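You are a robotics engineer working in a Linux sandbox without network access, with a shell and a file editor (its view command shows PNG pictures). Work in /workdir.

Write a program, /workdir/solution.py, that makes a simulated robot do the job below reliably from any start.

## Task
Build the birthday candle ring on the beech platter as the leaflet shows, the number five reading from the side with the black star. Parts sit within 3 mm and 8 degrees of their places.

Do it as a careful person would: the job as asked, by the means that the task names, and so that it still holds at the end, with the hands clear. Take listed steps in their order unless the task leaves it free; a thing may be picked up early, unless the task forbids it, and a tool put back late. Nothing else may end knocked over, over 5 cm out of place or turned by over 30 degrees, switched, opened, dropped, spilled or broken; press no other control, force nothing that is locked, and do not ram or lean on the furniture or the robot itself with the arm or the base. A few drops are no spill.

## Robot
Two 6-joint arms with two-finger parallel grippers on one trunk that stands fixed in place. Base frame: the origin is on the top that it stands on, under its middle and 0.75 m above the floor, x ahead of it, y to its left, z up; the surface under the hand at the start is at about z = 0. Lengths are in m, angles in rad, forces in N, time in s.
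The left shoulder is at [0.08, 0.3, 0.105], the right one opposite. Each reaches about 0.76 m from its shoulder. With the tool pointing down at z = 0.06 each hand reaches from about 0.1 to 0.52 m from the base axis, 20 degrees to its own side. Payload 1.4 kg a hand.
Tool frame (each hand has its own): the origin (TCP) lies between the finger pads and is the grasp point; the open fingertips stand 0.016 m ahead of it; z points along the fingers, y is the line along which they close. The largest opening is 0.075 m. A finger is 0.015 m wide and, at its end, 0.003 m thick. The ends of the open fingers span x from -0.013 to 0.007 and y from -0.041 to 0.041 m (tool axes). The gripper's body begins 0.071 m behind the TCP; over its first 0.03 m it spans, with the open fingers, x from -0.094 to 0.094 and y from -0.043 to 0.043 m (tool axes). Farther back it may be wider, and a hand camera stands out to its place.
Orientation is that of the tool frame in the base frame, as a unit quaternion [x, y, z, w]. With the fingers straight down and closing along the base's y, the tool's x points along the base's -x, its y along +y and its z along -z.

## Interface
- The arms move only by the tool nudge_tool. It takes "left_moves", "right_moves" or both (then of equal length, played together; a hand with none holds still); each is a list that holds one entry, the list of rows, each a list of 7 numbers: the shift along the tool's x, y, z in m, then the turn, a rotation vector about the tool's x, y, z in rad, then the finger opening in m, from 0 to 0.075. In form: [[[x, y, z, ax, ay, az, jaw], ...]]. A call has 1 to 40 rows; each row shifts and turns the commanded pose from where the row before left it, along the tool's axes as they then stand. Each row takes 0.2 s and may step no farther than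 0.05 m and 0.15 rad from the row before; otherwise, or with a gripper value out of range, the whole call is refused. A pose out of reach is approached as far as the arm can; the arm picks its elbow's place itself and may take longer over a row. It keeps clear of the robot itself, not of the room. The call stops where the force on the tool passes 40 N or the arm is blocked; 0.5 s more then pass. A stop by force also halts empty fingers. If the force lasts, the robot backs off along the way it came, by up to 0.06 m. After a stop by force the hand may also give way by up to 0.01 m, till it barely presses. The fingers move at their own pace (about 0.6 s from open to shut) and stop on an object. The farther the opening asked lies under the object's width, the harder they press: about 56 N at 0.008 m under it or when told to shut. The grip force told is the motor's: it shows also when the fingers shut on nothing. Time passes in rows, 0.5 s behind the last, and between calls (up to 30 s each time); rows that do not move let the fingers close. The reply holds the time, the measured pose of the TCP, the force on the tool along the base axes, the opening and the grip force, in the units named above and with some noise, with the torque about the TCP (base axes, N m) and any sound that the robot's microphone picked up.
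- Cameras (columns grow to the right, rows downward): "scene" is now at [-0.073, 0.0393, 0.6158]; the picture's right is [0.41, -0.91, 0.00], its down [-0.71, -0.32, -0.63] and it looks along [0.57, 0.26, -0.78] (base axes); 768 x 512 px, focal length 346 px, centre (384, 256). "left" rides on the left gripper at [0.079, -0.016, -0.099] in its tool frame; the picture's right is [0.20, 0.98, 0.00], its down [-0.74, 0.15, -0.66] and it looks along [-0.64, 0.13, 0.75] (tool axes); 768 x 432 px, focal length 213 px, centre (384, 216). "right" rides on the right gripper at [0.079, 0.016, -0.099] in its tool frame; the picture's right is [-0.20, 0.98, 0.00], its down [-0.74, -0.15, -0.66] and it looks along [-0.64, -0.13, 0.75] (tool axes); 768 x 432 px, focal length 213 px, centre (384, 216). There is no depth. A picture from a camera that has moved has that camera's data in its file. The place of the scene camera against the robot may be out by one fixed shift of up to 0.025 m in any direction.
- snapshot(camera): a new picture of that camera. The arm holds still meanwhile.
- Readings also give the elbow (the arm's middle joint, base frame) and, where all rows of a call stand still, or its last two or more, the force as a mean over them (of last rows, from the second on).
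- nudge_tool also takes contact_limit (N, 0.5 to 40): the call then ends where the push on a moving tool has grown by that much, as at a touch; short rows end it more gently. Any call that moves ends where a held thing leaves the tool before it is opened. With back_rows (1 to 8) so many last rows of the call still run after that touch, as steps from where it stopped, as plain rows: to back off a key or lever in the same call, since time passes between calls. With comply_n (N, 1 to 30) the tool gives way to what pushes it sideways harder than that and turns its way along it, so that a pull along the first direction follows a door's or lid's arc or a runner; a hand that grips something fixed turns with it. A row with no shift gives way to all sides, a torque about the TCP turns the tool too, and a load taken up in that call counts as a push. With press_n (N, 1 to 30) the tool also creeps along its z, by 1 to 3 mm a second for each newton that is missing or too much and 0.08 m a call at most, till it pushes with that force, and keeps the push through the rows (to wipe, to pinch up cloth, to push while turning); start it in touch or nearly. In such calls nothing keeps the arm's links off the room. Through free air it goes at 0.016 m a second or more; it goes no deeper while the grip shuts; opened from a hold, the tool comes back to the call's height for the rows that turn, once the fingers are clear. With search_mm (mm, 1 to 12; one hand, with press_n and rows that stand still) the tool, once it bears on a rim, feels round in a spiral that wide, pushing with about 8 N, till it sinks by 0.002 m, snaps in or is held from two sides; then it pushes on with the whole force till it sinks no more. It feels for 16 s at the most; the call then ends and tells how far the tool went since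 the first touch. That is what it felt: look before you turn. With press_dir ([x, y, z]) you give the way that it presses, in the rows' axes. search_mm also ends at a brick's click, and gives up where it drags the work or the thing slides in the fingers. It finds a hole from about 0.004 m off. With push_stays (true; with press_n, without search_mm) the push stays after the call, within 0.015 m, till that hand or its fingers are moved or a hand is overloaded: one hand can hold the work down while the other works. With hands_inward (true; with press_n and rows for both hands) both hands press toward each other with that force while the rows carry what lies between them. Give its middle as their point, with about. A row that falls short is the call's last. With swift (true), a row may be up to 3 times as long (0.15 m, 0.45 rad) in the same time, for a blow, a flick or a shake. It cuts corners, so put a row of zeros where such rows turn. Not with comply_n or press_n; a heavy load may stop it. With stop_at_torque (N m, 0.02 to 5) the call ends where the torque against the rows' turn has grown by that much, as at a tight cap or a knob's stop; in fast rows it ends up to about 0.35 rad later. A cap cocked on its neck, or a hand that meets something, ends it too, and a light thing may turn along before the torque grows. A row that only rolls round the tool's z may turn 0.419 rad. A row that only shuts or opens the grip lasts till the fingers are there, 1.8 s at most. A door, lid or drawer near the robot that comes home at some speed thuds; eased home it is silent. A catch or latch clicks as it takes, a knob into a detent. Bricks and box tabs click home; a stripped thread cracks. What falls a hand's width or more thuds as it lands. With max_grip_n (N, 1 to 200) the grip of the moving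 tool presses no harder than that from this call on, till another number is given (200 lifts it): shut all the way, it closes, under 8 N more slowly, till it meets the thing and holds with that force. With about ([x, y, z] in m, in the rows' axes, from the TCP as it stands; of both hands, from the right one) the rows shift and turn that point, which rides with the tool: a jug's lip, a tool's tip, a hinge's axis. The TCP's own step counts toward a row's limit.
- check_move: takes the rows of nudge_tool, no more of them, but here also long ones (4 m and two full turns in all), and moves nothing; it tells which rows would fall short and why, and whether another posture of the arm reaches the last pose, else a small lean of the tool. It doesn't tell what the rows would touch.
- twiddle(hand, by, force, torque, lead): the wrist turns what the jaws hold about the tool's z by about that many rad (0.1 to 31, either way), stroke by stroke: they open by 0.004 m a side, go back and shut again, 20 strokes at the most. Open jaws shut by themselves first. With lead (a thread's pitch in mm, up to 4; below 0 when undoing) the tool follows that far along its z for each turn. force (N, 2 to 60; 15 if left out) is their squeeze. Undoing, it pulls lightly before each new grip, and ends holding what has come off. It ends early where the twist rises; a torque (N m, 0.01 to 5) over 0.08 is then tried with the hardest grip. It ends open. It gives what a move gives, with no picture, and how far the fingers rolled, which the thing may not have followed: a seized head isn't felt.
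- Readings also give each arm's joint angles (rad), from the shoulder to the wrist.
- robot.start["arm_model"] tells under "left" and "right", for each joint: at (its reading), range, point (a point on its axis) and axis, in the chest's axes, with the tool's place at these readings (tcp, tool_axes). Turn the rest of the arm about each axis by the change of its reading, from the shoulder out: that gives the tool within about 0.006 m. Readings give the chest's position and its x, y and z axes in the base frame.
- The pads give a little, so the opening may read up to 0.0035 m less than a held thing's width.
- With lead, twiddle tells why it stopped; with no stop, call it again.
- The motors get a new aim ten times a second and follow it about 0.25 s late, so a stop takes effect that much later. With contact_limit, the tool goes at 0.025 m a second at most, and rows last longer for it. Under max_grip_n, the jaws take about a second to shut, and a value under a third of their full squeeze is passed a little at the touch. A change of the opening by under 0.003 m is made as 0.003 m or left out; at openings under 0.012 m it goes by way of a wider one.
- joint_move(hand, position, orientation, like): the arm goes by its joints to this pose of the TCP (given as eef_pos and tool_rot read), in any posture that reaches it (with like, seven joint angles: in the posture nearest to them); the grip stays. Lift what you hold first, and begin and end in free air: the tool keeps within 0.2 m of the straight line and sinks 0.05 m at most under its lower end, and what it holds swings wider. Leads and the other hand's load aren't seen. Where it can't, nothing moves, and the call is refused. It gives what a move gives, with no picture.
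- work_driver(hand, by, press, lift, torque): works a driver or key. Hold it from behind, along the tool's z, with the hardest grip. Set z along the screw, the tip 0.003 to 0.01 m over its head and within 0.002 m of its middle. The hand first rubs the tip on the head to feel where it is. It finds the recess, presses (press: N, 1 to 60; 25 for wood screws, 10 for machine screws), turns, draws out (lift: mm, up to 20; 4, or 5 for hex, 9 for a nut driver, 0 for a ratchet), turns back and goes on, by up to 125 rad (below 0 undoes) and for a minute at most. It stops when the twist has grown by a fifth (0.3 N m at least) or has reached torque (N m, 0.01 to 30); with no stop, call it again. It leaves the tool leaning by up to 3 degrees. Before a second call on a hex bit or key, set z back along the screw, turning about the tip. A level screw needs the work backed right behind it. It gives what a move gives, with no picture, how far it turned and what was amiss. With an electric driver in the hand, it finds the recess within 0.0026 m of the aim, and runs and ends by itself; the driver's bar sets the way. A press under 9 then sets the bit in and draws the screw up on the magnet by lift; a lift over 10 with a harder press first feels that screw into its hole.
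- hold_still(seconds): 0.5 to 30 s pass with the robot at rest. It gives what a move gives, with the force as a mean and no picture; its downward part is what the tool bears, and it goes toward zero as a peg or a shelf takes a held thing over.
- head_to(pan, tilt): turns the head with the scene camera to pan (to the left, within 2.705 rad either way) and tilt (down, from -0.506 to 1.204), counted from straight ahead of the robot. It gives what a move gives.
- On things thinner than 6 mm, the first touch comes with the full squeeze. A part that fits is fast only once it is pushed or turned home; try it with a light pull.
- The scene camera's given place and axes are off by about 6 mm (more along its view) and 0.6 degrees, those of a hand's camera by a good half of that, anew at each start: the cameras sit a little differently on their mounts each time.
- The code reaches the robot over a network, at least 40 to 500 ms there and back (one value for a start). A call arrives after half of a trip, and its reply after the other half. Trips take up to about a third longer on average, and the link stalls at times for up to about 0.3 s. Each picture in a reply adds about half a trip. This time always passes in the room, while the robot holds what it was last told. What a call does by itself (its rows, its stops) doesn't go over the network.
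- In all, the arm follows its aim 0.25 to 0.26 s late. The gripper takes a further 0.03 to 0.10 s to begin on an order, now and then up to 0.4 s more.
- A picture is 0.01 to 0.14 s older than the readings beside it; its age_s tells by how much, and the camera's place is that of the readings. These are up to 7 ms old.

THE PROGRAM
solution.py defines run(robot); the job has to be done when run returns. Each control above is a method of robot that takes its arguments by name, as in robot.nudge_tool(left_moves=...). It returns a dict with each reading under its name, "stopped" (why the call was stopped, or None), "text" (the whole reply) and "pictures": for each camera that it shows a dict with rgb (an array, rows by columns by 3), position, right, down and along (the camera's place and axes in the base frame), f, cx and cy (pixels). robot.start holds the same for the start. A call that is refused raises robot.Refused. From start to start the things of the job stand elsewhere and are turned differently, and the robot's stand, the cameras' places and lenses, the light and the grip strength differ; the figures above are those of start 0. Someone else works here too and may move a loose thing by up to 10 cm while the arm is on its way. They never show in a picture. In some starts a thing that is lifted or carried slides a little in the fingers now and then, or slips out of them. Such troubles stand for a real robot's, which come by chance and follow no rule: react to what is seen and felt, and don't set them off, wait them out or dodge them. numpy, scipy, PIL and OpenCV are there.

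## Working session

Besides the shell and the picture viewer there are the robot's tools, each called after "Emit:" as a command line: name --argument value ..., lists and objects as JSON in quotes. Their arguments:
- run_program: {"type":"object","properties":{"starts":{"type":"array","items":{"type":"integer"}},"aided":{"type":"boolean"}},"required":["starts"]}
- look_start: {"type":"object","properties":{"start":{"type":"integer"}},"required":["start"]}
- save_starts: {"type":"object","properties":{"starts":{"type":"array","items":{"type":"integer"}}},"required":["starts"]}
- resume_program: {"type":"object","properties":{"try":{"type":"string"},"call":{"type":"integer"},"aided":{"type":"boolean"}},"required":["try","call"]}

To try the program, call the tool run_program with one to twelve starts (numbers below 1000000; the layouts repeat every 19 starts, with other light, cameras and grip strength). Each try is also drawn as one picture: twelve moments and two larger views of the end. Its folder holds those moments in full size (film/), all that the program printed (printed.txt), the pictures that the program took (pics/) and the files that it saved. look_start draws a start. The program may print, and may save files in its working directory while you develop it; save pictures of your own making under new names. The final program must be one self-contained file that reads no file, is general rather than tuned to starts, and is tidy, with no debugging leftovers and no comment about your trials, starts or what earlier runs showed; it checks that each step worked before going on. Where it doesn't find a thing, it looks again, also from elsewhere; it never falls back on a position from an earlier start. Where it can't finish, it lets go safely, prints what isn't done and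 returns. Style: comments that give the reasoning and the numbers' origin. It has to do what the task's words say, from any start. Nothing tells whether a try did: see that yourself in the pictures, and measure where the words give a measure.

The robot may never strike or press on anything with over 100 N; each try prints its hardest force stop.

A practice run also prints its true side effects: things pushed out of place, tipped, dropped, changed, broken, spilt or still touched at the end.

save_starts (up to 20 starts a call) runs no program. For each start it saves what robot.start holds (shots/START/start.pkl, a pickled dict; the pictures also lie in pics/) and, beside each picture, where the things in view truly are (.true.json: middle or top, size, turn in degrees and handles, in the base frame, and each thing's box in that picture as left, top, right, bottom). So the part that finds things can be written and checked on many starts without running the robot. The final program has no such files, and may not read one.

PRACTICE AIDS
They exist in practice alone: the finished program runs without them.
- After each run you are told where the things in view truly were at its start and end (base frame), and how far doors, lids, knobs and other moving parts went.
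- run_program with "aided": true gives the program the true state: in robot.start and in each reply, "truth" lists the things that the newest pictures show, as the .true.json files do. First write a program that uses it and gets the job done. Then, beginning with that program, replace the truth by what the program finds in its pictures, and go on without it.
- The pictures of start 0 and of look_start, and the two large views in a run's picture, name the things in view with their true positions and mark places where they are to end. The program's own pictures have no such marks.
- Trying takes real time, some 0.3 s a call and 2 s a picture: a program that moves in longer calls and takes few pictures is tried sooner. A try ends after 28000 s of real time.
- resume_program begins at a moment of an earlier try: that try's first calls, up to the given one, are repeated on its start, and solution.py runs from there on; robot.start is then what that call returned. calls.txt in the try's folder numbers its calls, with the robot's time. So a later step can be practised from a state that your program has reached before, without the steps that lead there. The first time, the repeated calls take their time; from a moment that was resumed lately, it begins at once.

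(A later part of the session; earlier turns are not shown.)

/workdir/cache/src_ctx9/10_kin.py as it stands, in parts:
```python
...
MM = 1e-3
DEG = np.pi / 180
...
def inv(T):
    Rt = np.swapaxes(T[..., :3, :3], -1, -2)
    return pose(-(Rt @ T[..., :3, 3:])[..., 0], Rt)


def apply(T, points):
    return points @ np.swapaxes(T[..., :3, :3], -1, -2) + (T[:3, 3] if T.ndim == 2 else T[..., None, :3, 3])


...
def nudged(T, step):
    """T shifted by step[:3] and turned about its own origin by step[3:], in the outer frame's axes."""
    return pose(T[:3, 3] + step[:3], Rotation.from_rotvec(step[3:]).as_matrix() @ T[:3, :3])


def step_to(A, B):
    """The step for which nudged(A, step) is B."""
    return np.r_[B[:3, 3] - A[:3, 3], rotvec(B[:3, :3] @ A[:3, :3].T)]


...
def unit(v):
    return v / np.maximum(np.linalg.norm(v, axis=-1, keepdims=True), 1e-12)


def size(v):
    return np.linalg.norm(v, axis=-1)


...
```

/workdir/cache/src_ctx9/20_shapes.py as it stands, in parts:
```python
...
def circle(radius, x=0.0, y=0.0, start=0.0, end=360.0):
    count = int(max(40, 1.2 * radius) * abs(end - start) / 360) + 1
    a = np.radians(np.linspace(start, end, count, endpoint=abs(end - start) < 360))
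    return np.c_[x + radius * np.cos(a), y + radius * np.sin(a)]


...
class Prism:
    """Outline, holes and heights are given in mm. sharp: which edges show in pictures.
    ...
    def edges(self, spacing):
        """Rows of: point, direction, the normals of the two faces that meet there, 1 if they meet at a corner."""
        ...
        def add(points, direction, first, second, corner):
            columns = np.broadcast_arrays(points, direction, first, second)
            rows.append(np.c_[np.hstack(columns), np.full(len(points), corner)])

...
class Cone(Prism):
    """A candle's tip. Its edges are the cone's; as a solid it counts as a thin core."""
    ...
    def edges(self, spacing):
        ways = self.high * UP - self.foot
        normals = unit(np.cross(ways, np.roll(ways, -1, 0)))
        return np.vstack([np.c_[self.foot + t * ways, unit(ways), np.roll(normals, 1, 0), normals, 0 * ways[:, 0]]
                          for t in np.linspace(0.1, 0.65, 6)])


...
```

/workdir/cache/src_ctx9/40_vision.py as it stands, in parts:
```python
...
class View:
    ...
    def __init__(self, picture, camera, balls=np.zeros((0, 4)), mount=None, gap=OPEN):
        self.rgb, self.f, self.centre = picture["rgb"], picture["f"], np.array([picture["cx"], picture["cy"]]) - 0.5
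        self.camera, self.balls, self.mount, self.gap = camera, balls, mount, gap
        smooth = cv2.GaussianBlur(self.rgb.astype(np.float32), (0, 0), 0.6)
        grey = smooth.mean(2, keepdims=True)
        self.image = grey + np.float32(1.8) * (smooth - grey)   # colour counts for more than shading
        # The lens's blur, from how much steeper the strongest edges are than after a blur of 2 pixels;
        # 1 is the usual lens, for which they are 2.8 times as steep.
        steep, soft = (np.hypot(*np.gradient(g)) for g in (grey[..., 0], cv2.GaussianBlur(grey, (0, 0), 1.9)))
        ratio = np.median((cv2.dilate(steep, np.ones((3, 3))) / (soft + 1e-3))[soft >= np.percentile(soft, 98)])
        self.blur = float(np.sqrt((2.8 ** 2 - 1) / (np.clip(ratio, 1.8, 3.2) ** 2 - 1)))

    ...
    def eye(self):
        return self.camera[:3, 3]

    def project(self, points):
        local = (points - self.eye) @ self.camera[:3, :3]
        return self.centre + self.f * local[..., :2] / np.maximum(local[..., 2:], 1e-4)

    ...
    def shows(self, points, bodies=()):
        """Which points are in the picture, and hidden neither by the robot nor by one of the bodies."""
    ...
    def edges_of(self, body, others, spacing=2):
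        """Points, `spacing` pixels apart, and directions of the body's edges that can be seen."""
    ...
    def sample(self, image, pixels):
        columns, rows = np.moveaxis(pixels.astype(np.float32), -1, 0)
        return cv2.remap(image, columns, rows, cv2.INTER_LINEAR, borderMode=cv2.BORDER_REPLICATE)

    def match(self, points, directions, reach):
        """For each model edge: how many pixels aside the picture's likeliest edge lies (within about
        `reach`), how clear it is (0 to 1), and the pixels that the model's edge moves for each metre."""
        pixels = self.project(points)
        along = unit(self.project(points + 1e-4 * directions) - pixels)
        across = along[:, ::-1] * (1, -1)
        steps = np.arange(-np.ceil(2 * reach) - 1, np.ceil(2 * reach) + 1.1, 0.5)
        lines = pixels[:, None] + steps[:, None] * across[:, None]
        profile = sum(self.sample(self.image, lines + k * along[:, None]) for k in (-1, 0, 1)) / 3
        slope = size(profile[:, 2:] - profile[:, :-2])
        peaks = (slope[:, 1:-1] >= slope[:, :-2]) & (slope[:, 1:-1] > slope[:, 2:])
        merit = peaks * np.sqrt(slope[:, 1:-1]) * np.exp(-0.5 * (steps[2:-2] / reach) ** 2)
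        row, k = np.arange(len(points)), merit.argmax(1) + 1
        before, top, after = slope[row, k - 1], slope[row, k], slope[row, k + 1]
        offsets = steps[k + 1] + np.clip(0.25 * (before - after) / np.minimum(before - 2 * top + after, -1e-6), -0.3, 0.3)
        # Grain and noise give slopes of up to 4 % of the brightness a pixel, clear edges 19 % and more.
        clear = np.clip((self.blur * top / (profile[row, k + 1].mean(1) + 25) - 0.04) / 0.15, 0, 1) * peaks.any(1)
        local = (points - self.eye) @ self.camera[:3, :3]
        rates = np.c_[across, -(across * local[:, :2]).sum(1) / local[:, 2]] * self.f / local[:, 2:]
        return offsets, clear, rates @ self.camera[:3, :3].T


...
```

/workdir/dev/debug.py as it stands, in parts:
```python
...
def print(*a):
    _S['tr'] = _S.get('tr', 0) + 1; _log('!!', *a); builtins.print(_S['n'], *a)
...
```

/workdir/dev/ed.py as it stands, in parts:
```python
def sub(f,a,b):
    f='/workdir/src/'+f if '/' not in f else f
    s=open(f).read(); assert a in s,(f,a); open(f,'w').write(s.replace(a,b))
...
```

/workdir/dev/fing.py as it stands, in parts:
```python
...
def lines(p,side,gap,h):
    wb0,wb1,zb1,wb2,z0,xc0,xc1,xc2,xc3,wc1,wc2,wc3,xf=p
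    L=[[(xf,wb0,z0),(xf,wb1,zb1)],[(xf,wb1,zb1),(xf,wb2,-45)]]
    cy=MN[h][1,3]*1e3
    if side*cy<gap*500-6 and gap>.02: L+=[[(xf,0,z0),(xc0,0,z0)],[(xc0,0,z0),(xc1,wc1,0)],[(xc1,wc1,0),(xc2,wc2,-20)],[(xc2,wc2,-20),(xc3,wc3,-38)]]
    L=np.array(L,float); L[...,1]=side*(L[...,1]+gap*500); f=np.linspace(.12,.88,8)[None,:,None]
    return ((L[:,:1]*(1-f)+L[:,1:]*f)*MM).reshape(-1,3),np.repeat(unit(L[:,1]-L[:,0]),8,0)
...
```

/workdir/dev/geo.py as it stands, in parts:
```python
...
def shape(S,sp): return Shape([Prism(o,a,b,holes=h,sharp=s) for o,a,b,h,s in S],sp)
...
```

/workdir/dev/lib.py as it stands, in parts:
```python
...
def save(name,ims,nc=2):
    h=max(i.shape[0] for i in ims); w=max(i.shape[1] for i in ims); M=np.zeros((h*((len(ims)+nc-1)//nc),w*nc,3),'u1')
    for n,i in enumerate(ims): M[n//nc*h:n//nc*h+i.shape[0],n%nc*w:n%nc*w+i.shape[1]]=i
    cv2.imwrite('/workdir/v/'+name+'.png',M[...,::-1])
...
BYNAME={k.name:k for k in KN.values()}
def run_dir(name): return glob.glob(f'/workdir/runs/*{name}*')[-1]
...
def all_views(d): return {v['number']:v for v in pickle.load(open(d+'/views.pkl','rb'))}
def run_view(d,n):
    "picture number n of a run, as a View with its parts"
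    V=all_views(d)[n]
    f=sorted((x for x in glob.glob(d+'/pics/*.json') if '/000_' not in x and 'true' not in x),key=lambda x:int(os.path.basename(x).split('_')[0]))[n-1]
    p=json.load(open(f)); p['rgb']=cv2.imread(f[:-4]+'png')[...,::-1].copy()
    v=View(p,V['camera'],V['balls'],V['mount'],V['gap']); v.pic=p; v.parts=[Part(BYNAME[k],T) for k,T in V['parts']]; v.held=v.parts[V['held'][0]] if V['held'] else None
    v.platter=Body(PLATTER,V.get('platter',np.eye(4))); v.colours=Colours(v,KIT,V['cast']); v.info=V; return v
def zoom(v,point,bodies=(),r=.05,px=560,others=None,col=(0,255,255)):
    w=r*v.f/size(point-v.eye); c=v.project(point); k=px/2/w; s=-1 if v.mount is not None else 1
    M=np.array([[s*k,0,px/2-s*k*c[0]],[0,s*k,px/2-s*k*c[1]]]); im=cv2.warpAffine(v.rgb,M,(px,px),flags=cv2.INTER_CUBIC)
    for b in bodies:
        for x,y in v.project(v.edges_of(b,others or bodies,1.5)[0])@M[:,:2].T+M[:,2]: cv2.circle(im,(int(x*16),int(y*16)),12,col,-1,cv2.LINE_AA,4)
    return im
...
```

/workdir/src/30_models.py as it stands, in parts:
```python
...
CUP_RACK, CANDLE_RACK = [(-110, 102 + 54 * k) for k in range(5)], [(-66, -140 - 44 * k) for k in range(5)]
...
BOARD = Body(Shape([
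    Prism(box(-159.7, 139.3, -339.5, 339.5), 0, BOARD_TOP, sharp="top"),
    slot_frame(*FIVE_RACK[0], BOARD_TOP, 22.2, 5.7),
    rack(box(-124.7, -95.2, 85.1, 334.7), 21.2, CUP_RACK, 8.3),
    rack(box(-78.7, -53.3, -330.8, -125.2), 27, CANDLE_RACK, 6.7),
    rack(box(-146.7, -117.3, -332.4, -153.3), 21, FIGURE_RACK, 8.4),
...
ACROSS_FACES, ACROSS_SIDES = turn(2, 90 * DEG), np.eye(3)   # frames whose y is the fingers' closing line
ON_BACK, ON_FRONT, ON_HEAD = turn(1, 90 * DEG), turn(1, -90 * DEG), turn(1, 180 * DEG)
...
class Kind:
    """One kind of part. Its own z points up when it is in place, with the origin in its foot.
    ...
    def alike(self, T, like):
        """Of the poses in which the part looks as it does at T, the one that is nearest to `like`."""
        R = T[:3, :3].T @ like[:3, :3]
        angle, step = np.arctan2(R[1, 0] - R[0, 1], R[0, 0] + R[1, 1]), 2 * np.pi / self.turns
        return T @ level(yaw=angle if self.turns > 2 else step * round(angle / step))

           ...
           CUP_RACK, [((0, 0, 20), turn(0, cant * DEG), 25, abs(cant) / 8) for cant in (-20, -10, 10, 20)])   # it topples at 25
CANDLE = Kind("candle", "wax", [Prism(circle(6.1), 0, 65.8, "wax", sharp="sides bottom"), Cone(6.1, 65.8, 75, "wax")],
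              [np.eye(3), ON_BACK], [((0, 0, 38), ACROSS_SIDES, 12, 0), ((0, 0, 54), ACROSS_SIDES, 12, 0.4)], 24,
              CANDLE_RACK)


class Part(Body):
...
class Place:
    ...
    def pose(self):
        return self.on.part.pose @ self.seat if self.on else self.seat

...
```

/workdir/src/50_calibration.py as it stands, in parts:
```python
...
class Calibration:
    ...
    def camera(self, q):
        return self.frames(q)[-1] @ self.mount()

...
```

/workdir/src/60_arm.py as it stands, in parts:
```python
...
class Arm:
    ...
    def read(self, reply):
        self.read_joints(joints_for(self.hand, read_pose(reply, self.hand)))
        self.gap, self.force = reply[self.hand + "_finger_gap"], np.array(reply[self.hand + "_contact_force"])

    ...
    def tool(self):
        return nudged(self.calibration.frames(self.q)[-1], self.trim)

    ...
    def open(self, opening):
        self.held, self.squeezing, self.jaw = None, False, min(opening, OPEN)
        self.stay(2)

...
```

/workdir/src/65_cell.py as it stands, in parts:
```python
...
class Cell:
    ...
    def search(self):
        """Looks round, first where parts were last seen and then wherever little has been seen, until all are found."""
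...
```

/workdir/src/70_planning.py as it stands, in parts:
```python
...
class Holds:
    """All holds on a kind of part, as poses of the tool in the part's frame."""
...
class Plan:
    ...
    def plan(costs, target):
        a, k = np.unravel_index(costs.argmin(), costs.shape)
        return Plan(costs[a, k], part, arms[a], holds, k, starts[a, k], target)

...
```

View /workdir/v/z.png

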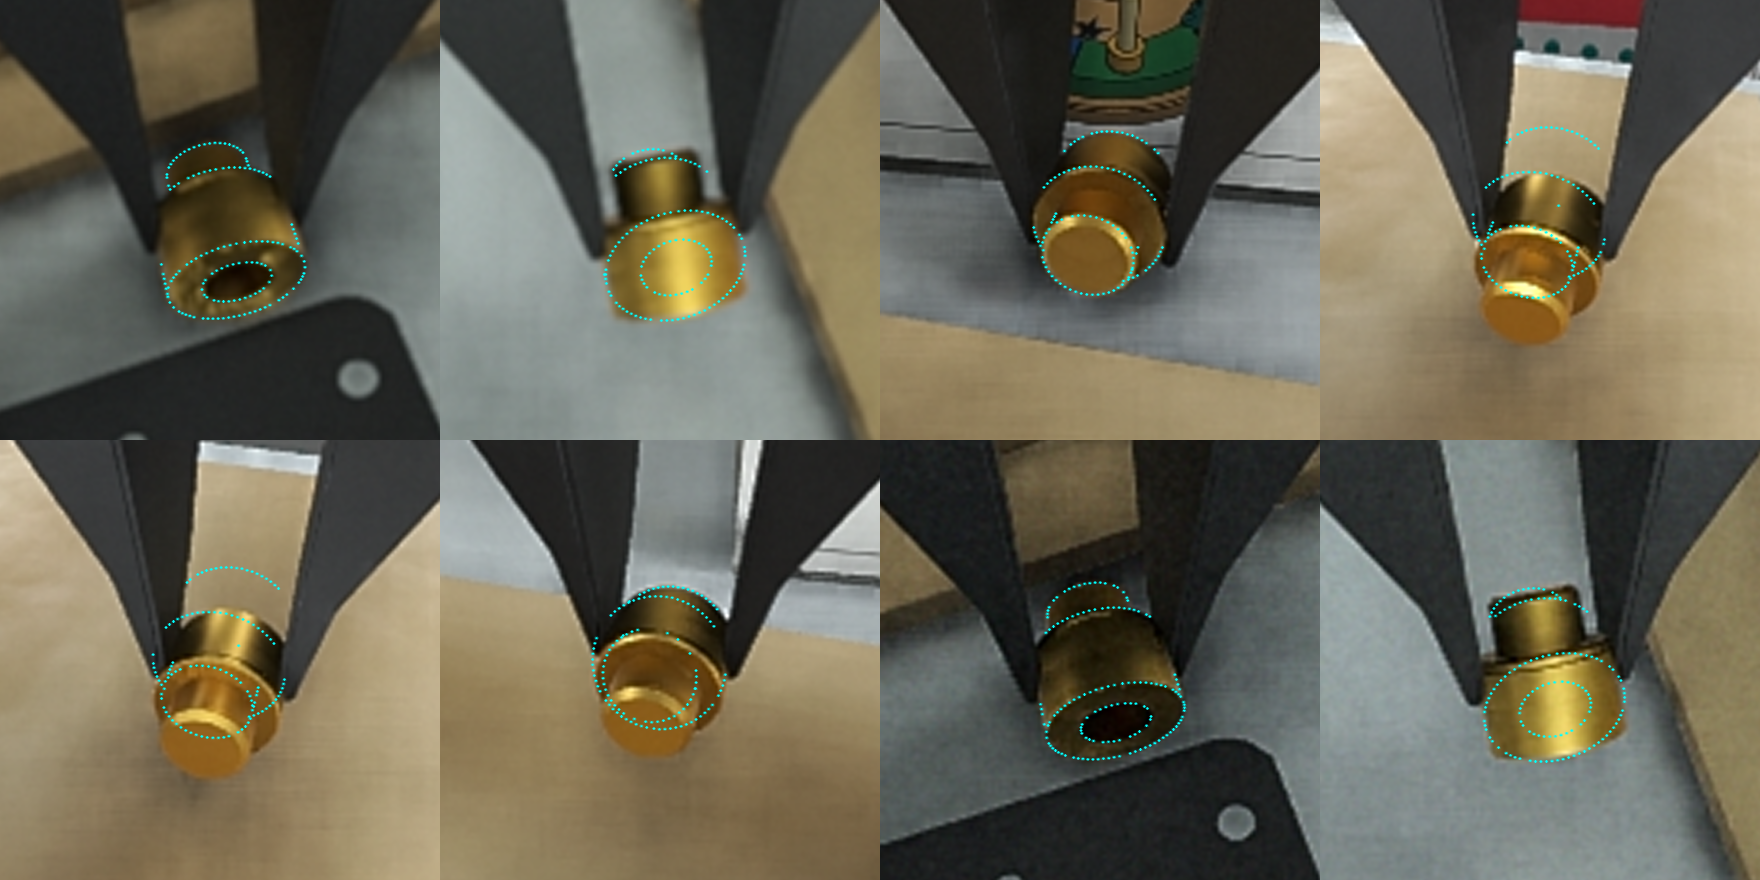

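```bash
cd /workdir; sed -n '468,520p;557,575p' runs/022_start121/log.txt | cut -c1-175 | sed 's/  */ /g'; echo; sed -n '906,930p' runs/022_start121/log.txt | cut -c1-175| sed 's/  */ /g'
```

```text
TAKE cup [172.3 -49. 12. ] -> top left cost 10.5 tooltilt 22 spot [ 0. 0. 11.5] grip [ 0. 0. 19.5] cpu 98
 c342 t657 l rows22 tool[172.9 -48.6 52.1] gap35.0 F[-8.1 6.5 -1.7] 
 look c343 p74 sup0.74 n592 blur0.99 trim [-0.4 -0.6 0.5] [-0.1 -0. -0.2] cpu0.3 
 easure cup [-0.1 0.2 -0. ] [ 0.1 -0. 0.5] sup 0.77 0.81 0.76 0.76 0.77 0.81 0.75 0.75 0.61 0.58 0.53 0.55 0.57 0.59 0.52 0.53 n 124 at [159.2 -48.3 12. ] tilt 90.1
 c344 t659 l rows1 tool[173.8 -48.3 49.1] gap35.0 F[-4.3 4. -0.2] 
 c345 t661 l rows6 {'contact_limit': 10} tool[175.6 -48.1 22.1] gap35.0 F[-1. 1.1 1.9] 
 c346 t662 l rows1 tool[174.3 -48.6 21.2] gap35.0 F[ 4.1 -2.6 0.3] 
 c347 t664 l rows3 {'max_grip_n': 60} tool[173.9 -48.6 19.9] gap22.8 F[ 5.2 -4.5 1.3] 
 look c348 p75 sup0.61 n361 blur0.97 trim [-0.2 0.1 -0.2] [-0.1 0.1 -0.2] cpu0.2 
 STAND cup [-0.4 0.8 0. ] [0.1 0.2 0.2] sup 0.78 0.78 n 108 at [158.8 -47.5 12. ] tilt 90.2
 c349 t667 l rows5 tool[175.3 -49.1 46.8] foot[159.9 -48.6 39.3] gap21.7 F[-4.6 3.8 -1.9] 
PUT top [ 80. 156.9 23. ] rim 23.0
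 c351 t672 l rows20 tool[ 77.7 168.4 52.9] foot[ 77.6 152.9 45.4] gap21.7 F[ 3. -1.4 -0.1] 
 look c352 p76 sup0.71 n750 blur1.01 trim [ 0.3 -0.6 -0. ] [-0. -0.1 -0.1] cpu0.3 
 air cup [-0.2 -0.5 -2.4] [ 6.3 -0. -0.1] sup 0.12 0.30 n 108 at [ 77.4 152.1 43. ] tilt 84.0
 c354 t675 l rows4 tool[ 79.1 176.2 57.1] foot[ 79.2 159.5 48.8] gap21.7 F[ 3.6 -0.9 -0.1] 
 look c355 p77 sup0.75 n714 blur1.01 trim [-0.1 -0.1 -0.2] [ 0.1 0. -0. ] cpu0.2 
 air cup [-0. -0. -0.] [ 0. 0. -0.] sup 0.27 0.28 n 116 at [ 78.9 159.6 48.6] tilt 89.2
 c356 t677 l rows1 tool[ 79.5 173.3 56.9] foot[ 79.5 156.5 48.9] gap21.7 F[-3.7 0.5 -1.6] 
 c357 t680 l rows5 {'contact_limit': 10} tool[ 80.1 174.6 40.7] foot[ 80. 157.8 32.7] gap21.7 F[-3.3 0.2 0. ] stopped in row 5 (left hand): the force on the tool change
 c358 t681 l rows2 {'contact_limit': 15.0} tool[ 80.2 174.5 39.5] foot[ 80. 157.7 31.3] gap21.7 F[-1.5 3. 13.2] 
 c359 t682 l rows1 tool[ 78.8 175.3 36.9] foot[ 78.8 158.5 28.7] gap21.7 F[-1.4 2.2 23.7] 
 c360 t684 l rows7 tool[ 81.2 173.4 50.6] foot[ 81.2 156.5 42.4] gap21.7 F[-1.5 -0.3 -2.7] 
 c362 t686 l rows3 tool[ 80.1 173.8 55.8] foot[ 80.1 156.9 47.7] gap21.7 F[ 2. -0.5 -1.5] 
 look c363 p78 sup0.75 n746 blur1.01 trim [ 0. -0.8 -0.3] [ 0.1 -0.1 -0.2] cpu0.2 
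 air cup [0. 0. 0.] [0. 0. 0.] sup 0.18 0.25 n 119 at [ 79.8 156.4 47.7] tilt 89.9
 c364 t690 l rows5 {'contact_limit': 10} tool[ 79.1 172.8 39.7] foot[ 79. 155.9 31.7] gap21.7 F[-3.7 0.3 -0.4] stopped in row 5 (left hand): the force on the tool change
 c365 t691 l rows2 {'contact_limit': 15.0} tool[ 79.2 172.9 39.7] foot[ 79. 156. 31.7] gap21.7 F[ 0.8 -0.6 2.5] stopped in row 2 (left hand): the force on the tool chan
 c366 t693 l rows6 tool[ 80.3 172.7 58.9] foot[ 80.2 155.8 50.9] gap21.7 F[-1.4 0.7 -2.9] 
 look c368 p79 sup0.74 n771 blur1.01 trim [ 0.3 -0.2 -0.2] [ 0. -0. -0.1] cpu0.2 
 air cup [0. 0. 0.] [0. 0. 0.] sup 0.18 0.24 n 118 at [ 80.3 156.6 51.2] tilt 90.3
 c369 t696 l rows1 tool[ 80.7 173.2 58.2] foot[ 80.6 156.3 50.2] gap21.7 F[ 2.2 -0.2 1. ] 
 c370 t697 l rows1 tool[ 79.6 173.4 56.6] foot[ 79.5 156.5 48.6] gap21.7 F[ 4.5 -0.6 0.5] 
 c371 t699 l rows5 {'contact_limit': 10} tool[ 78.3 173.3 39.7] foot[ 78.3 156.4 31.6] gap21.7 F[0.8 1.1 1.5] stopped in row 5 (left hand): the force on the tool changed b
 c372 t701 l rows2 {'contact_limit': 15.0} tool[ 78.5 173.2 38.7] foot[ 78.5 156.4 30.6] gap21.7 F[-5.6 -1.1 10.7] 
 c373 t702 l rows1 tool[ 78.8 173.5 36.8] foot[ 78.8 156.6 28.8] gap21.7 F[-2.8 -0.8 24.7] 
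 c374 t704 l rows7 tool[ 83. 173.7 51.1] foot[ 83. 156.8 43. ] gap21.7 F[-0.6 -0.9 -2.5] 
 look c376 p80 sup0.74 n747 blur1.01 trim [ 0.3 -0.1 -0.1] [-0. -0. -0.1] cpu0.2 
 air cup [0. 0. 0.] [0. 0. 0.] sup 0.18 0.26 n 118 at [ 82.6 157.1 43.2] tilt 90.2
 c377 t706 l rows1 tool[ 81.7 173.9 56.6] foot[ 81.8 157. 48.6] gap21.7 F[ 3.4 -0.1 0.5] 
 c378 t708 l rows1 tool[ 79.7 173.4 57.1] foot[ 79.6 156.6 49. ] gap21.7 F[-1.9 1. -2.4] 
 c379 t710 l rows5 {'contact_limit': 10} tool[ 77.5 173.9 39.4] foot[ 77.3 157.1 31.2] gap21.7 F[-3.4 2.2 0.6] stopped in row 5 (left hand): the force on the tool change
 c380 t711 l rows2 {'contact_limit': 15.0} tool[ 77.3 173.5 39.4] foot[ 77.1 156.6 31.3] gap21.7 F[-4.3 0.7 1.5] stopped in row 2 (left hand): the force on the tool chan
!! cup at 67.5 degrees: the hand met something
 c381 t715 l rows12 tool[ 79.2 173. 125. ] foot[ 79. 156.2 116.9] gap21.7 F[-0.8 0.9 -2.4] 
PUT top [ 66.9 170. 23. ] rim 23.0
 c383 t720 l rows19 tool[ 82.2 171.1 56.9] foot[ 65.4 171.1 48.7] gap21.7 F[ 3.3 -1.6 -0.9] 
 look c384 p81 sup0.73 n721 blur0.99 trim [0. 0.1 0. ] [-0. 0. 0.] cpu0.2 
 air cup [ 0.3 -0.1 1.6] [-0.3 26.6 0.2] sup 0.19 0.36 n 118 at [ 65.6 171.1 50.7] tilt 116.4
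 c386 t724 l rows7 tool[ 78.1 169.9 60.3] foot[ 66. 169.8 47.1] gap21.7 F[ 1.9 1.6 -1.7] 
 look c387 p82 sup0.65 n704 blur1.04 trim [-0.2 -0.3 -0.1] [-0.2 -0.2 0. ] cpu0.3 
 air cup [-0. -0. 0.] [-0. -0. -0.] sup 0.30 0.34 n 121 at [ 66.1 169.4 47.4] tilt 90.2
 c388 t726 l rows1 tool[ 78.2 169.3 60.7] foot[ 66.2 169.2 47.4] gap21.7 F[ 3.9 -0.3 1.1] 
TAKE cup [ 87.4 173.3 26.9] -> cup at 67.5 degrees left cost 3.6 tooltilt 49 spot [ 0. 0. 11.5] grip [ 0. 0. 19.5] cpu 106
 c419 t768 l rows7 tool[ 71.8 172.9 63.5] gap34.6 F[-0.8 0.8 2.3] 
 look c420 p87 sup0.69 n604 blur1.07 trim [-0.6 -0.3 0.2] [-0. -0. -0.1] cpu0.3 
 easure cup [-0.3 0.5 0.2] [ 0.1 -0.6 2.8] sup 0.42 0.43 0.26 0.25 0.42 0.44 0.25 0.26 0.43 0.44 0.33 0.34 0.42 0.42 0.38 0.37 n 117 at [100. 175.1 27.8] tilt 94.1
 c421 t771 l rows1 tool[ 71.9 170.2 62.4] gap34.6 F[0.4 0.8 2.3] 
 c422 t773 l rows6 {'contact_limit': 10} tool[ 72.9 171. 34.6] gap34.6 F[-1.6 1.4 2.4] 
 c423 t774 l rows3 {'max_grip_n': 60} tool[ 73.2 170.8 34.5] gap22.8 F[ 1.3 -0.9 2.4] 
 look c424 p88 sup0.72 n356 blur1.06 trim [-0.8 -0.4 -0.2] [-0.1 0.1 -0.1] cpu0.2 
 STAND cup [ 0.1 -0.6 0.1] [ 0.1 -0.1 0.2] sup 0.27 0.28 n 123 at [100.1 174.5 27.9] tilt 94.3
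 c425 t777 l rows5 tool[ 73.3 170.4 57.4] foot[100.2 174.4 50.8] gap22.8 F[ 0.4 -0.8 -4.1] 
PUT cup at 67.5 degrees [31.8 76.4 37.2] rim 47.2
 c427 t784 l rows29 tool[35.2 85.7 89. ] foot[31.2 78.5 62.2] gap22.8 F[ 1.6 -0.9 1.5] 
 look c428 p89 sup0.83 n1931 blur1.00 trim [ 0.5 0.6 -0.4] [-0.1 -0.1 -0.1] cpu0.4 
 air cup [-0. 0.1 0. ] [ 0. -0. -0.] sup 0.25 0.36 n 122 at [31.7 79. 61.9] tilt 0.7
 easure_carrier red quarter [-0. 0. 0.] [-0. -0. -0.] sup 0.82 0.82 0.86 n 324 at [54.1 53.7 29.2] tilt 0.0
 c429 t787 l rows1 tool[36.7 84.3 88.2] foot[32.5 76.9 61.5] gap22.8 F[-2.3 0.1 -0.9] 
 c430 t788 l rows3 {'contact_limit': 10} tool[35.9 84.1 79.2] foot[31.6 76.7 52.5] gap22.8 F[-0.3 0.5 1.9] 
 c431 t790 l rows1 tool[36.6 83.9 76. ] foot[32.3 76.5 49.3] gap22.8 F[-0.5 0.8 1.4] 
 c432 t791 l rows1 tool[35.9 83.7 75. ] foot[31.6 76.3 48.3] gap22.8 F[1.4 1.5 2. ] 

TAKE cup [-188.6 178.9 12. ] -> top right cost 12.0 tooltilt 15 spot [ 1. 0. 13.5] grip [ 0. 0. 15.] cpu 184
 c679 t1211 l rows32 tool[-239.8 467.1 250.7] gap35.0 F[ 0.6 -1.7 -1.4] 
 c681 t1221 r rows40 tool[ 140.1 -199.5 208.8] gap35.0 F[-5.4 -2.6 -4. ] 
 c682 t1227 r rows27 tool[-186.4 168.6 50.9] gap35.0 F[0.4 3.1 1.7] 
 look c683 p135 sup0.82 n892 blur0.95 trim [-0.5 -0.5 0.1] [-0. -0.3 0.1] cpu0.3 
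 easure cup [-0.1 -0.2 0. ] [-0.1 -0. -0.3] sup 0.89 0.89 0.89 0.89 0.88 0.89 0.89 0.89 0.65 0.63 0.63 0.63 0.65 0.64 0.64 0.62 n 112 at [-175.6 178.8 12. ] tilt 90.0
 c684 t1229 r rows1 tool[-189.2 168.2 49.6] gap35.0 F[-0.8 -3.3 1.2] 
 c685 t1231 r rows6 {'contact_limit': 10} tool[-189.3 175.1 25.6] gap35.0 F[0.4 0.3 2.1] 
 c686 t1233 r rows3 {'max_grip_n': 60} tool[-189.9 175.7 24.8] gap22.8 F[-1.6 -6.2 0.1] 
 look c687 p136 sup0.82 n718 blur0.93 trim [ 1.4 -0.9 0.3] [ 0.1 -0.2 -0.1] cpu0.3 
 STAND cup [-0.2 -0.1 -0. ] [ 0.1 -0.1 -0.1] sup 0.88 0.88 n 145 at [-175.8 178.6 12. ] tilt 90.1
 c688 t1236 r rows5 tool[-183.8 173.9 43.4] foot[-171.8 177.1 30.5] gap22.4 F[-1. -5.3 -7.9] 
PUT top [-190. 3.1 12. ] rim 12.0
 c690 t1246 r rows37 tool[-188.5 -8.1 54.2] foot[-188.7 3.8 40.9] gap22.0 F[0.3 0.4 2.3] 
 look c691 p137 sup0.74 n1695 blur1.00 trim [0.2 0.2 0.2] [ 0. -0. -0.] cpu0.4 
 air cup [-0.2 3.4 -8.3] [-15.4 0.1 0.3] sup 0.24 0.41 n 143 at [-189.3 7.5 32.8] tilt 75.7
 c693 t1249 r rows5 tool[-193.5 -18.4 52.1] foot[-193.6 1.7 34.8] gap22.0 F[ 0.7 3.9 -0.3] 
 look c694 p138 sup0.72 n1575 blur0.98 trim [ 1. 0. -0.2] [-0.1 -0. -0.1] cpu0.4 
 air cup [-0. 0. 0.] [-0. -0. -0.] sup 0.39 0.44 n 134 at [-192.5 1.3 34.4] tilt 89.5
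 c695 t1251 r rows1 tool[-189.3 -16.7 54. ] foot[-189.4 3.5 36.9] gap22.0 F[-0.2 4.1 -0.3] 
 c696 t1253 r rows5 {'contact_limit': 10} tool[-189.2 -16.7 33.9] foot[-189.1 3.6 16.9] gap22.0 F[-0.1 0.7 2.8] 
 c697 t1254 r rows1 tool[-189.7 -16.6 31.5] foot[-189.8 3.5 14.3] gap22.0 F[-0.5 -3.5 2. ] 
 c698 t1256 r rows1 tool[-190. -17. 31.4] foot[-190. 3.3 14.4] gap22.0 F[2. 3.4 5.9] 
 look c699 p139 sup0.69 n1441 blur0.99 trim [1.4 0.2 0.2] [-0. -0.1 -0.2] cpu0.5 
 air cup [-0. 0. 0.] [-0. 0. 0.] sup 0.38 0.44 n 135 at [-190.4 3.6 14.4] tilt 90.3
```

```bash
cd /workdir; cat > dev/c1.py <<'E'
exec(open('/workdir/dev/lib.py').read())
rows=[]
for r in ('018_start100','018_start96','019_start98','019_start101','022_start102','022_start121','022_start95'):
  d=run_dir(r)
  for n,V in all_views(d).items():
    if V['mount'] is None or not V['located']: continue
    for i,(k,T) in enumerate(V['parts']):
        if k=='candle' and i not in V['held'] and T[2,3]>.04:
            tip=apply(T,np.array([0,0,.07])); l=(tip-V['camera'][:3,3])@V['camera'][:3,:3]
            if l[2]>0 and abs(l[0]/l[2])<1.2 and abs(l[1]/l[2])<.8: rows.append((size(l),r,n,i,np.degrees(np.arcsin((V['camera'][2,3]-tip[2])/size(l)))))
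rows.sort(); ims=[]; used=set()
for dist,r,n,i,el in rows:
    if r in used: continue
    v=run_view(run_dir(r),n); p=v.parts[i]; tip=apply(p.pose,np.array([0,0,.07]))
    if not v.shows(np.array([tip,tip+(0,0,.008)])).all(): continue
    used.add(r); print(r,n,dist,el); ims.append(zoom(v,tip,[p],r=.022,px=440))
save('z',ims,4)
E
python3 dev/c1.py
```

```text
018_start96 120 0.11264844500759615 33.64083473073813
019_start98 143 0.11744908703306998 36.395753488666635
022_start102 178 0.11992859917430698 83.35163013196338
019_start101 147 0.12114670491900256 39.10967659276256
018_start100 144 0.12282392152758374 32.22054286217257
022_start121 221 0.12713963614963875 32.0486388948955
022_start95 153 0.1353485327021555 28.727920267031795
```

View /workdir/v/z.png

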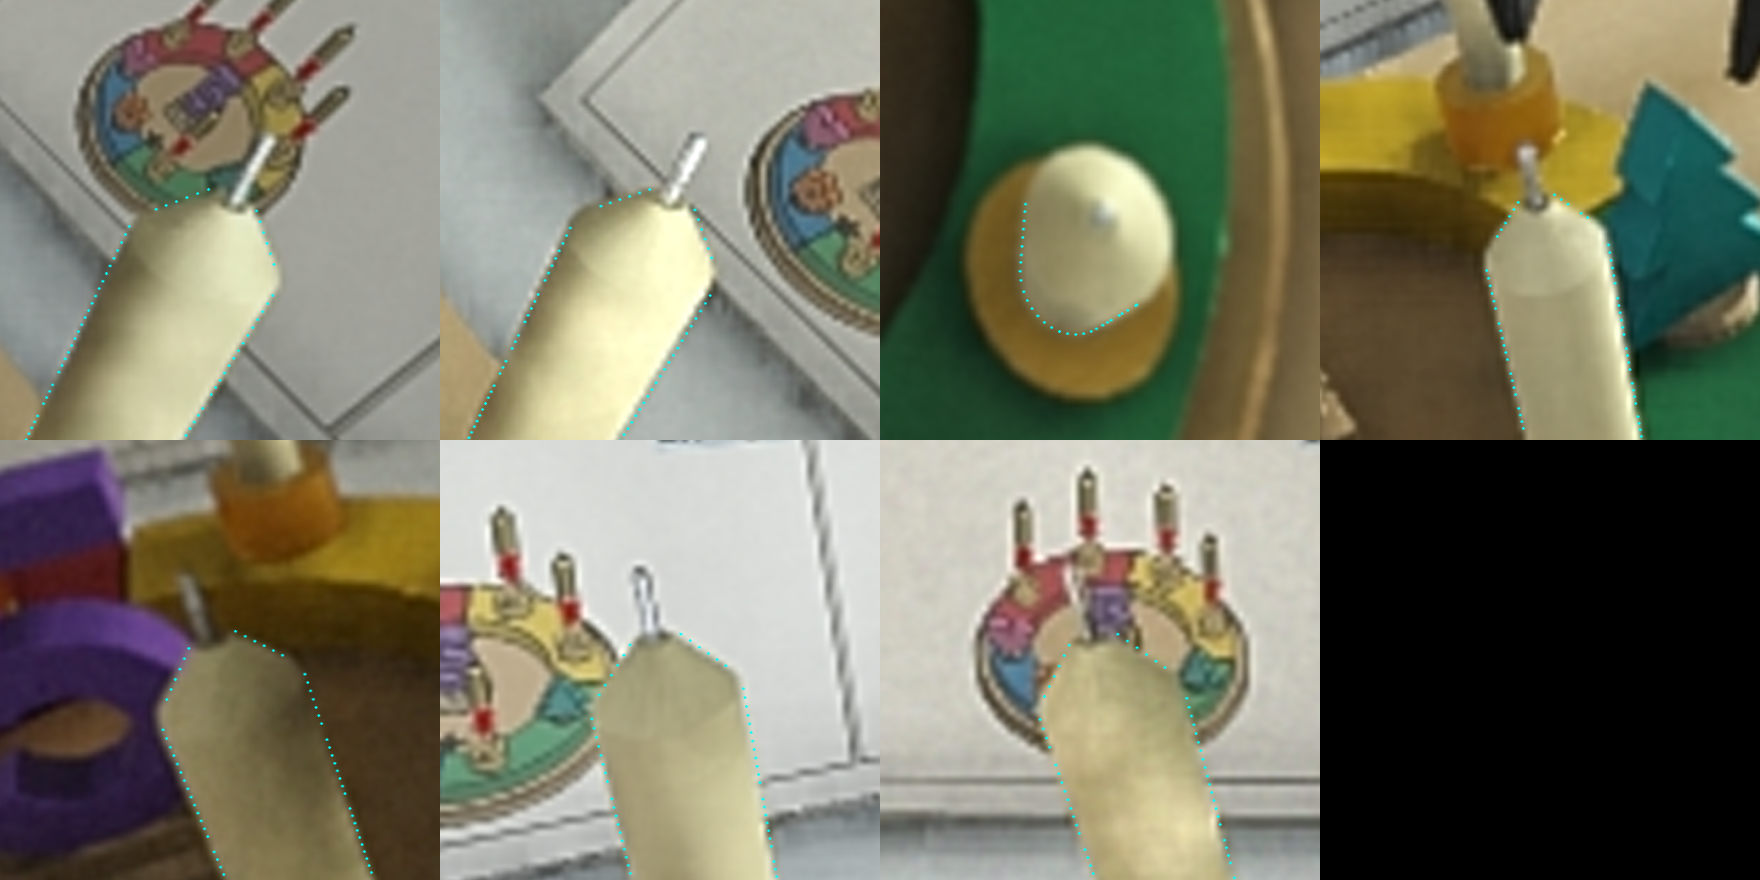

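```bash
cd /workdir; cat > dev/c1.py <<'E'
exec(open('/workdir/dev/lib.py').read())
ims=[]
def allsil(v,T):
    sh=CANDLE.shape; tw=apply(inv(T),v.eye)-sh.points
    f,s=(tw*sh.first).sum(1)>0,(tw*sh.second).sum(1)>0
    return np.r_[apply(T,sh.points[(f!=s)]),apply(T,np.array([(0,0,z) for z in (.074,.076,.078,.080)]))]
def zz(v,T,point,r,px=440):
    w=r*v.f/size(point-v.eye); c=v.project(point); k=px/2/w; s=-1
    M=np.array([[s*k,0,px/2-s*k*c[0]],[0,s*k,px/2-s*k*c[1]]]); im=cv2.warpAffine((255*(v.rgb/255.)**.6).astype('u1'),M,(px,px),flags=cv2.INTER_CUBIC)
    for x,y in v.project(allsil(v,T))@M[:,:2].T+M[:,2]: cv2.circle(im,(int(x*16),int(y*16)),14,(0,255,255),-1,cv2.LINE_AA,4)
    return im
for r,n in (('018_start96',105),('022_start121',232),('019_start98',137)):
    d=run_dir(r); a,b=run_view(d,n),run_view(d,n+1); p=run_view(d,n-1)
    T0=min((q.pose for q in p.parts if q.kind is CANDLE),key=lambda T:size((T-a.held.pose)[:3,3]))
    g=inv(a.camera)@T0; Tb=b.camera@g
    print(step_to(T0,a.held.pose)*1e3)
    ims+=[zz(a,T0,apply(T0,np.array([0,0,.068])),.018),zz(b,Tb,apply(Tb,np.array([0,0,.068])),.018),zz(b,Tb,apply(Tb,np.array([0,0,.008])),.018),zz(b,b.held.pose,apply(Tb,np.array([0,0,.068])),.018)]
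save('z',ims,4)
E
python3 dev/c1.py
```

```text
[-0.22  0.14 -0.02  0.02  0.97 -3.18]
[-0.34 -0.35  0.02  5.51 -0.94 -0.9 ]
[ 0.2   0.21 -0.01 -0.21  2.   -1.84]
```

View /workdir/v/z.png

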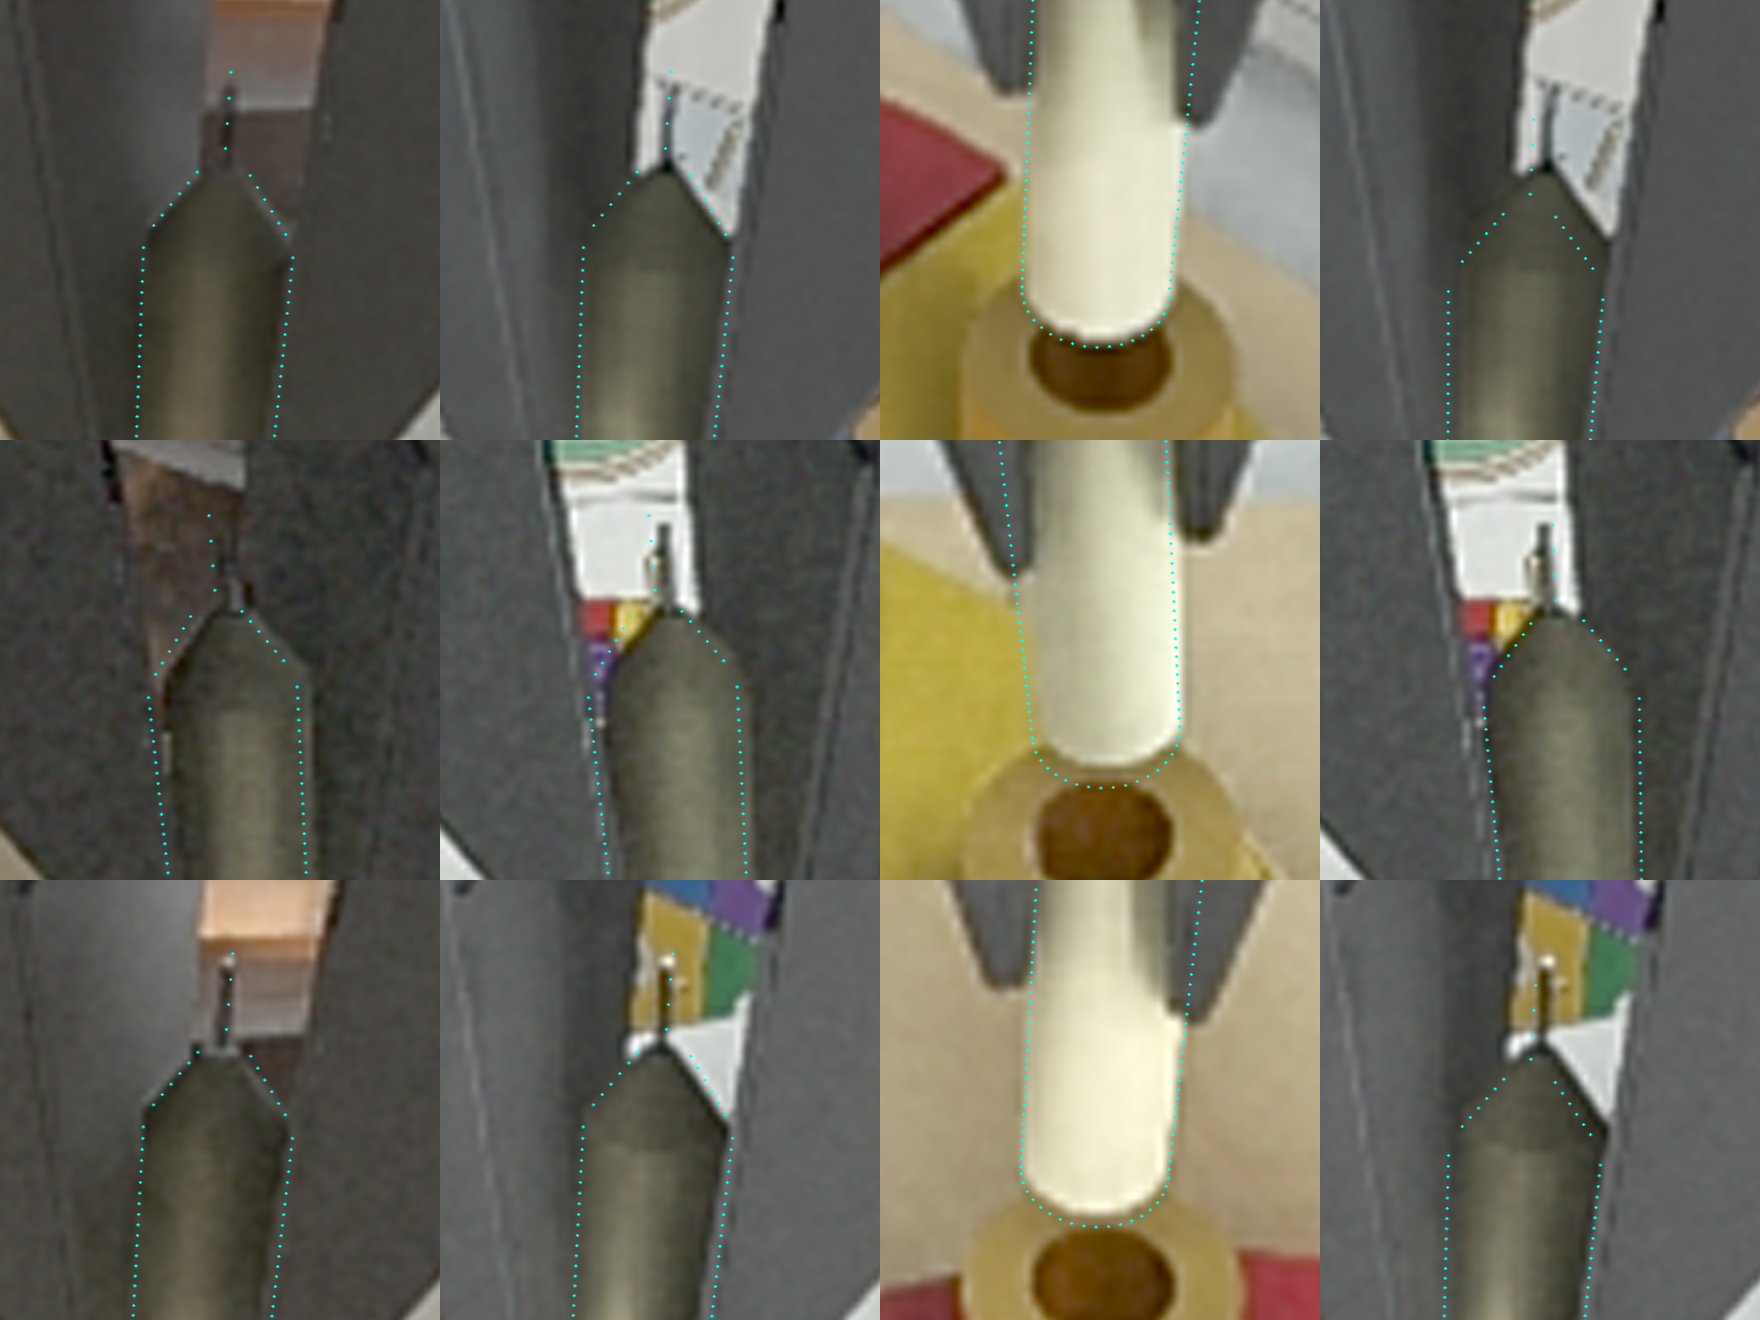

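```bash
cd /workdir; cp -r src cache/src_ctx10
cat > dev/held.py <<'E'
# offline data set of held-part pictures: sequences from grasp to release
exec(open('/workdir/dev/lib.py').read())
import re,types
def sequences(d):
    out=[];p=0;ctx='';cur=None;hand='left'
    for l in open(d+'/log.txt'):
        m=re.match(r'  look c\d+ p(\d+)',l)
        if m: p=int(m[1])
        if l.startswith('TAKE'):
            ctx='take'; hand=re.search(r' (left|right) cost',l)[1]; spot=np.array(re.search(r'spot \[(.*?)\]',l)[1].split(),float)*MM
        if l.startswith('PUT'): ctx='carry'; put=l.split()[1]
        if 'contact_limit' in l and ctx=='carry': ctx='hover'
        if l.startswith('  PUSH '): ctx='pushed'
        if l.startswith('RELEASE'): ctx='take'
        m=re.match(r'  (air|STAND) +(.*?) (\[.*?\]) (\[.*?\]) sup (\S+) (\S+) n (\d+)',l)
        if m:
            step=np.r_[np.array(m[3][1:-1].split(),float)*MM,np.array(m[4][1:-1].split(),float)*DEG]
            if ctx=='take': cur=dict(d=d,hand=hand,spot=spot,kind=BYNAME[m[2].strip()],pics=[]); out.append(cur)
            cur['pics'].append((p,'rim' if ctx=='pushed' and m[1]=='STAND' else ctx,step))
    return out
def offline(seq,n):
    "cell, arm and view stand-ins for picture n"
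    v=run_view(seq['d'],n); arm=types.SimpleNamespace(tool=v.camera@inv(v.mount),held=v.held,hand=seq['hand'],gap=v.gap,plan=seq.get('plan'))
    if arm.plan: arm.jaw=arm.plan.width
    bodies=[BOARD,v.platter,*v.parts]; cell=types.SimpleNamespace(bodies=lambda:bodies); arm.grip=inv(arm.tool)@v.held.pose
    return cell,arm,v
def first_grip(seq):
    "the grip before any fit, and the plan"
    n,_,step=seq['pics'][0]; cell,arm,v=offline(seq,n); kind=seq['kind']
    T=nudged(v.held.pose,-step); grip=inv(arm.tool)@T
    H=Holds(kind,True); ks=np.flatnonzero(size(H.spots-seq['spot'])<1e-4)
    c=[(size(step_to(inv(grip),S@H.tools[k])*(1,1,1,.03,.03,.03)),k,i) for k in ks for i,S in enumerate(kind.spins)]
    _,k,i=min(c); hold=kind.spins[i]@H.tools[k]
    if kind.turns>2: hold=inv(kind.alike(inv(H.tools[k]),grip))
    seq['plan']=types.SimpleNamespace(spot=seq['spot'],hold=hold,width=H.widths[k]); return grip
RUNS=sum((sorted(glob.glob(f'/workdir/runs/{r}*')) for r in ('018','019','022')),[])
E
cat > dev/c2.py <<'E'
exec(open('/workdir/dev/held.py').read())
# foot offset of candles with the rack-predicted grip
for d in RUNS:
  o=[]
  for s in sequences(d):
    if s['kind'] is not CANDLE or len(s['pics'])<2: continue
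    g=first_grip(s); cell,arm,v=offline(s,s['pics'][1][0]); spot=pose(arm.plan.spot); hold=arm.plan.hold
    free=step_to(spot,g@hold@spot)*(1,0,1,0,1,0); T=arm.tool@nudged(spot,free)@inv(hold@spot)
    P,D=v.edges_of(Part(CANDLE,T),[b for b in cell.bodies() if b is not v.held],1.5); L=apply(inv(T),P)
    off,cl,rates=v.match(P,D,2); rz=rates@T[:3,2]
    f=(L[:,2]<.0001)&(np.abs(rz)>.7*np.abs(rz[L[:,2]<.0001]).max())&(cl>.3)
    side=(L[:,2]>.001)&(L[:,2]<.06)&(cl>.3); rad=unit(L*(1,1,0))@T[:3,:3].T; rr=(rates*rad).sum(1)
    o.append('%.1f/%.2f'%(np.median(off[f]/rz[f])*1e3 if f.any() else np.nan, np.mean(off[side]/rr[side])*1e3 if side.any() else np.nan))
  print(d[-9:],' '.join(o))
E
python3 dev/c2.py
```

```text
_start100 0.7/-0.05 1.2/-0.07 -0.7/-0.15 1.7/0.02 1.6/0.06
8_start96 1.3/-0.06 1.2/-0.03 2.5/-0.14 -0.2/-0.01 1.5/-0.05
_start101 1.0/-0.74 1.3/0.03 1.5/-0.21 1.2/0.10 0.9/0.05
_start102 
9_start95 
9_start98 0.4/-0.04 1.1/0.00 1.6/-0.12 0.6/0.04 1.7/-0.01
_start102 1.1/-0.06 1.3/-0.04 3.4/-0.20 1.2/0.19 1.7/0.07
_start114 2.3/0.05 0.9/-0.34 1.3/-0.43 1.1/0.13 0.9/0.05
_start121 1.5/0.07 1.5/0.01 -0.0/0.34 2.5/-0.04 1.5/0.03
2_start95 2.3/0.13 1.2/0.12 0.1/0.04 2.8/0.00 1.6/-0.09
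```

```bash
cd /workdir; cat dev/ed.py; head -20 src/10_kin.py; cat > /tmp/e.py <<'E'
exec(open('/workdir/dev/ed.py').read())
sub('src/30_models.py','''CANDLE = Kind("candle", "wax", [Prism(circle(6.1), 0, 65.8, "wax", sharp="sides bottom"), Cone(6.1, 65.8, 75, "wax")],
              [np.eye(3), ON_BACK], [((0, 0, 38), ACROSS_SIDES, 12, 0), ((0, 0, 54), ACROSS_SIDES, 12, 0.4)], 24,
              CANDLE_RACK)''','''CANDLE = Kind("candle", "wax",
              [Prism(circle(6.1), 0, 65.8, "wax", sharp="sides bottom", rounded=(1.3, 0)), Cone(6.1, 65.8, 75, "wax")],
              [np.eye(3), ON_BACK], [((0, 0, 38), ACROSS_SIDES, 12, 0), ((0, 0, 54), ACROSS_SIDES, 12, 0.4)], 24,
              CANDLE_RACK)''')
sub('src/40_vision.py','''        self.camera, self.balls, self.mount, self.gap = camera, balls, mount, gap
''','''        self.camera, self.balls, self.mount, self.gap, self.ignored = camera, balls, mount, gap, None
''')
sub('src/40_vision.py','''    def match(self, points''','''    def ignoring(self, points, directions):
        """A copy in which nothing is matched within a pixel of these edges."""
        view, ends = copy(self), points[:, None] + np.array([[-1], [1]]) * MM * directions[:, None]
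        view.ignored = np.zeros(self.rgb.shape[:2], np.uint8)
        cv2.polylines(view.ignored, np.round(self.project(ends) * 16).astype(np.int32), False, 255, 1, cv2.LINE_AA, 4)
        return view

    def match(self, points''')
sub('src/40_vision.py','''        merit = peaks * np.sqrt''','''        if self.ignored is not None:
            peaks &= self.sample(self.ignored, lines[:, 2:-2]) < 80
        merit = peaks * np.sqrt''')
E
python3 /tmp/e.py
```

```text
def sub(f,a,b):
    f='/workdir/src/'+f if '/' not in f else f
    s=open(f).read(); assert a in s,(f,a); open(f,'w').write(s.replace(a,b))
def between(f,a,b,new):
    f='/workdir/src/'+f if '/' not in f else f
    s=open(f).read(); i=s.index(a); j=s.index(b,i) if b else len(s); open(f,'w').write(s[:i]+new+s[j:])
from contextlib import suppress
from itertools import islice

import cv2
import numpy as np
from scipy.spatial import ConvexHull
from scipy.spatial.transform import Rotation

MM = 1e-3
DEG = np.pi / 180
UP = np.array([0.0, 0.0, 1.0])
HANDS = ("left", "right")


# ======================================================================================
# Poses: 4x4 matrices, alone or in stacks
# ======================================================================================

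def pose(position=(0, 0, 0), rotation=np.eye(3)):
    position, rotation = np.asarray(position, float), np.asarray(rotation, float)
```

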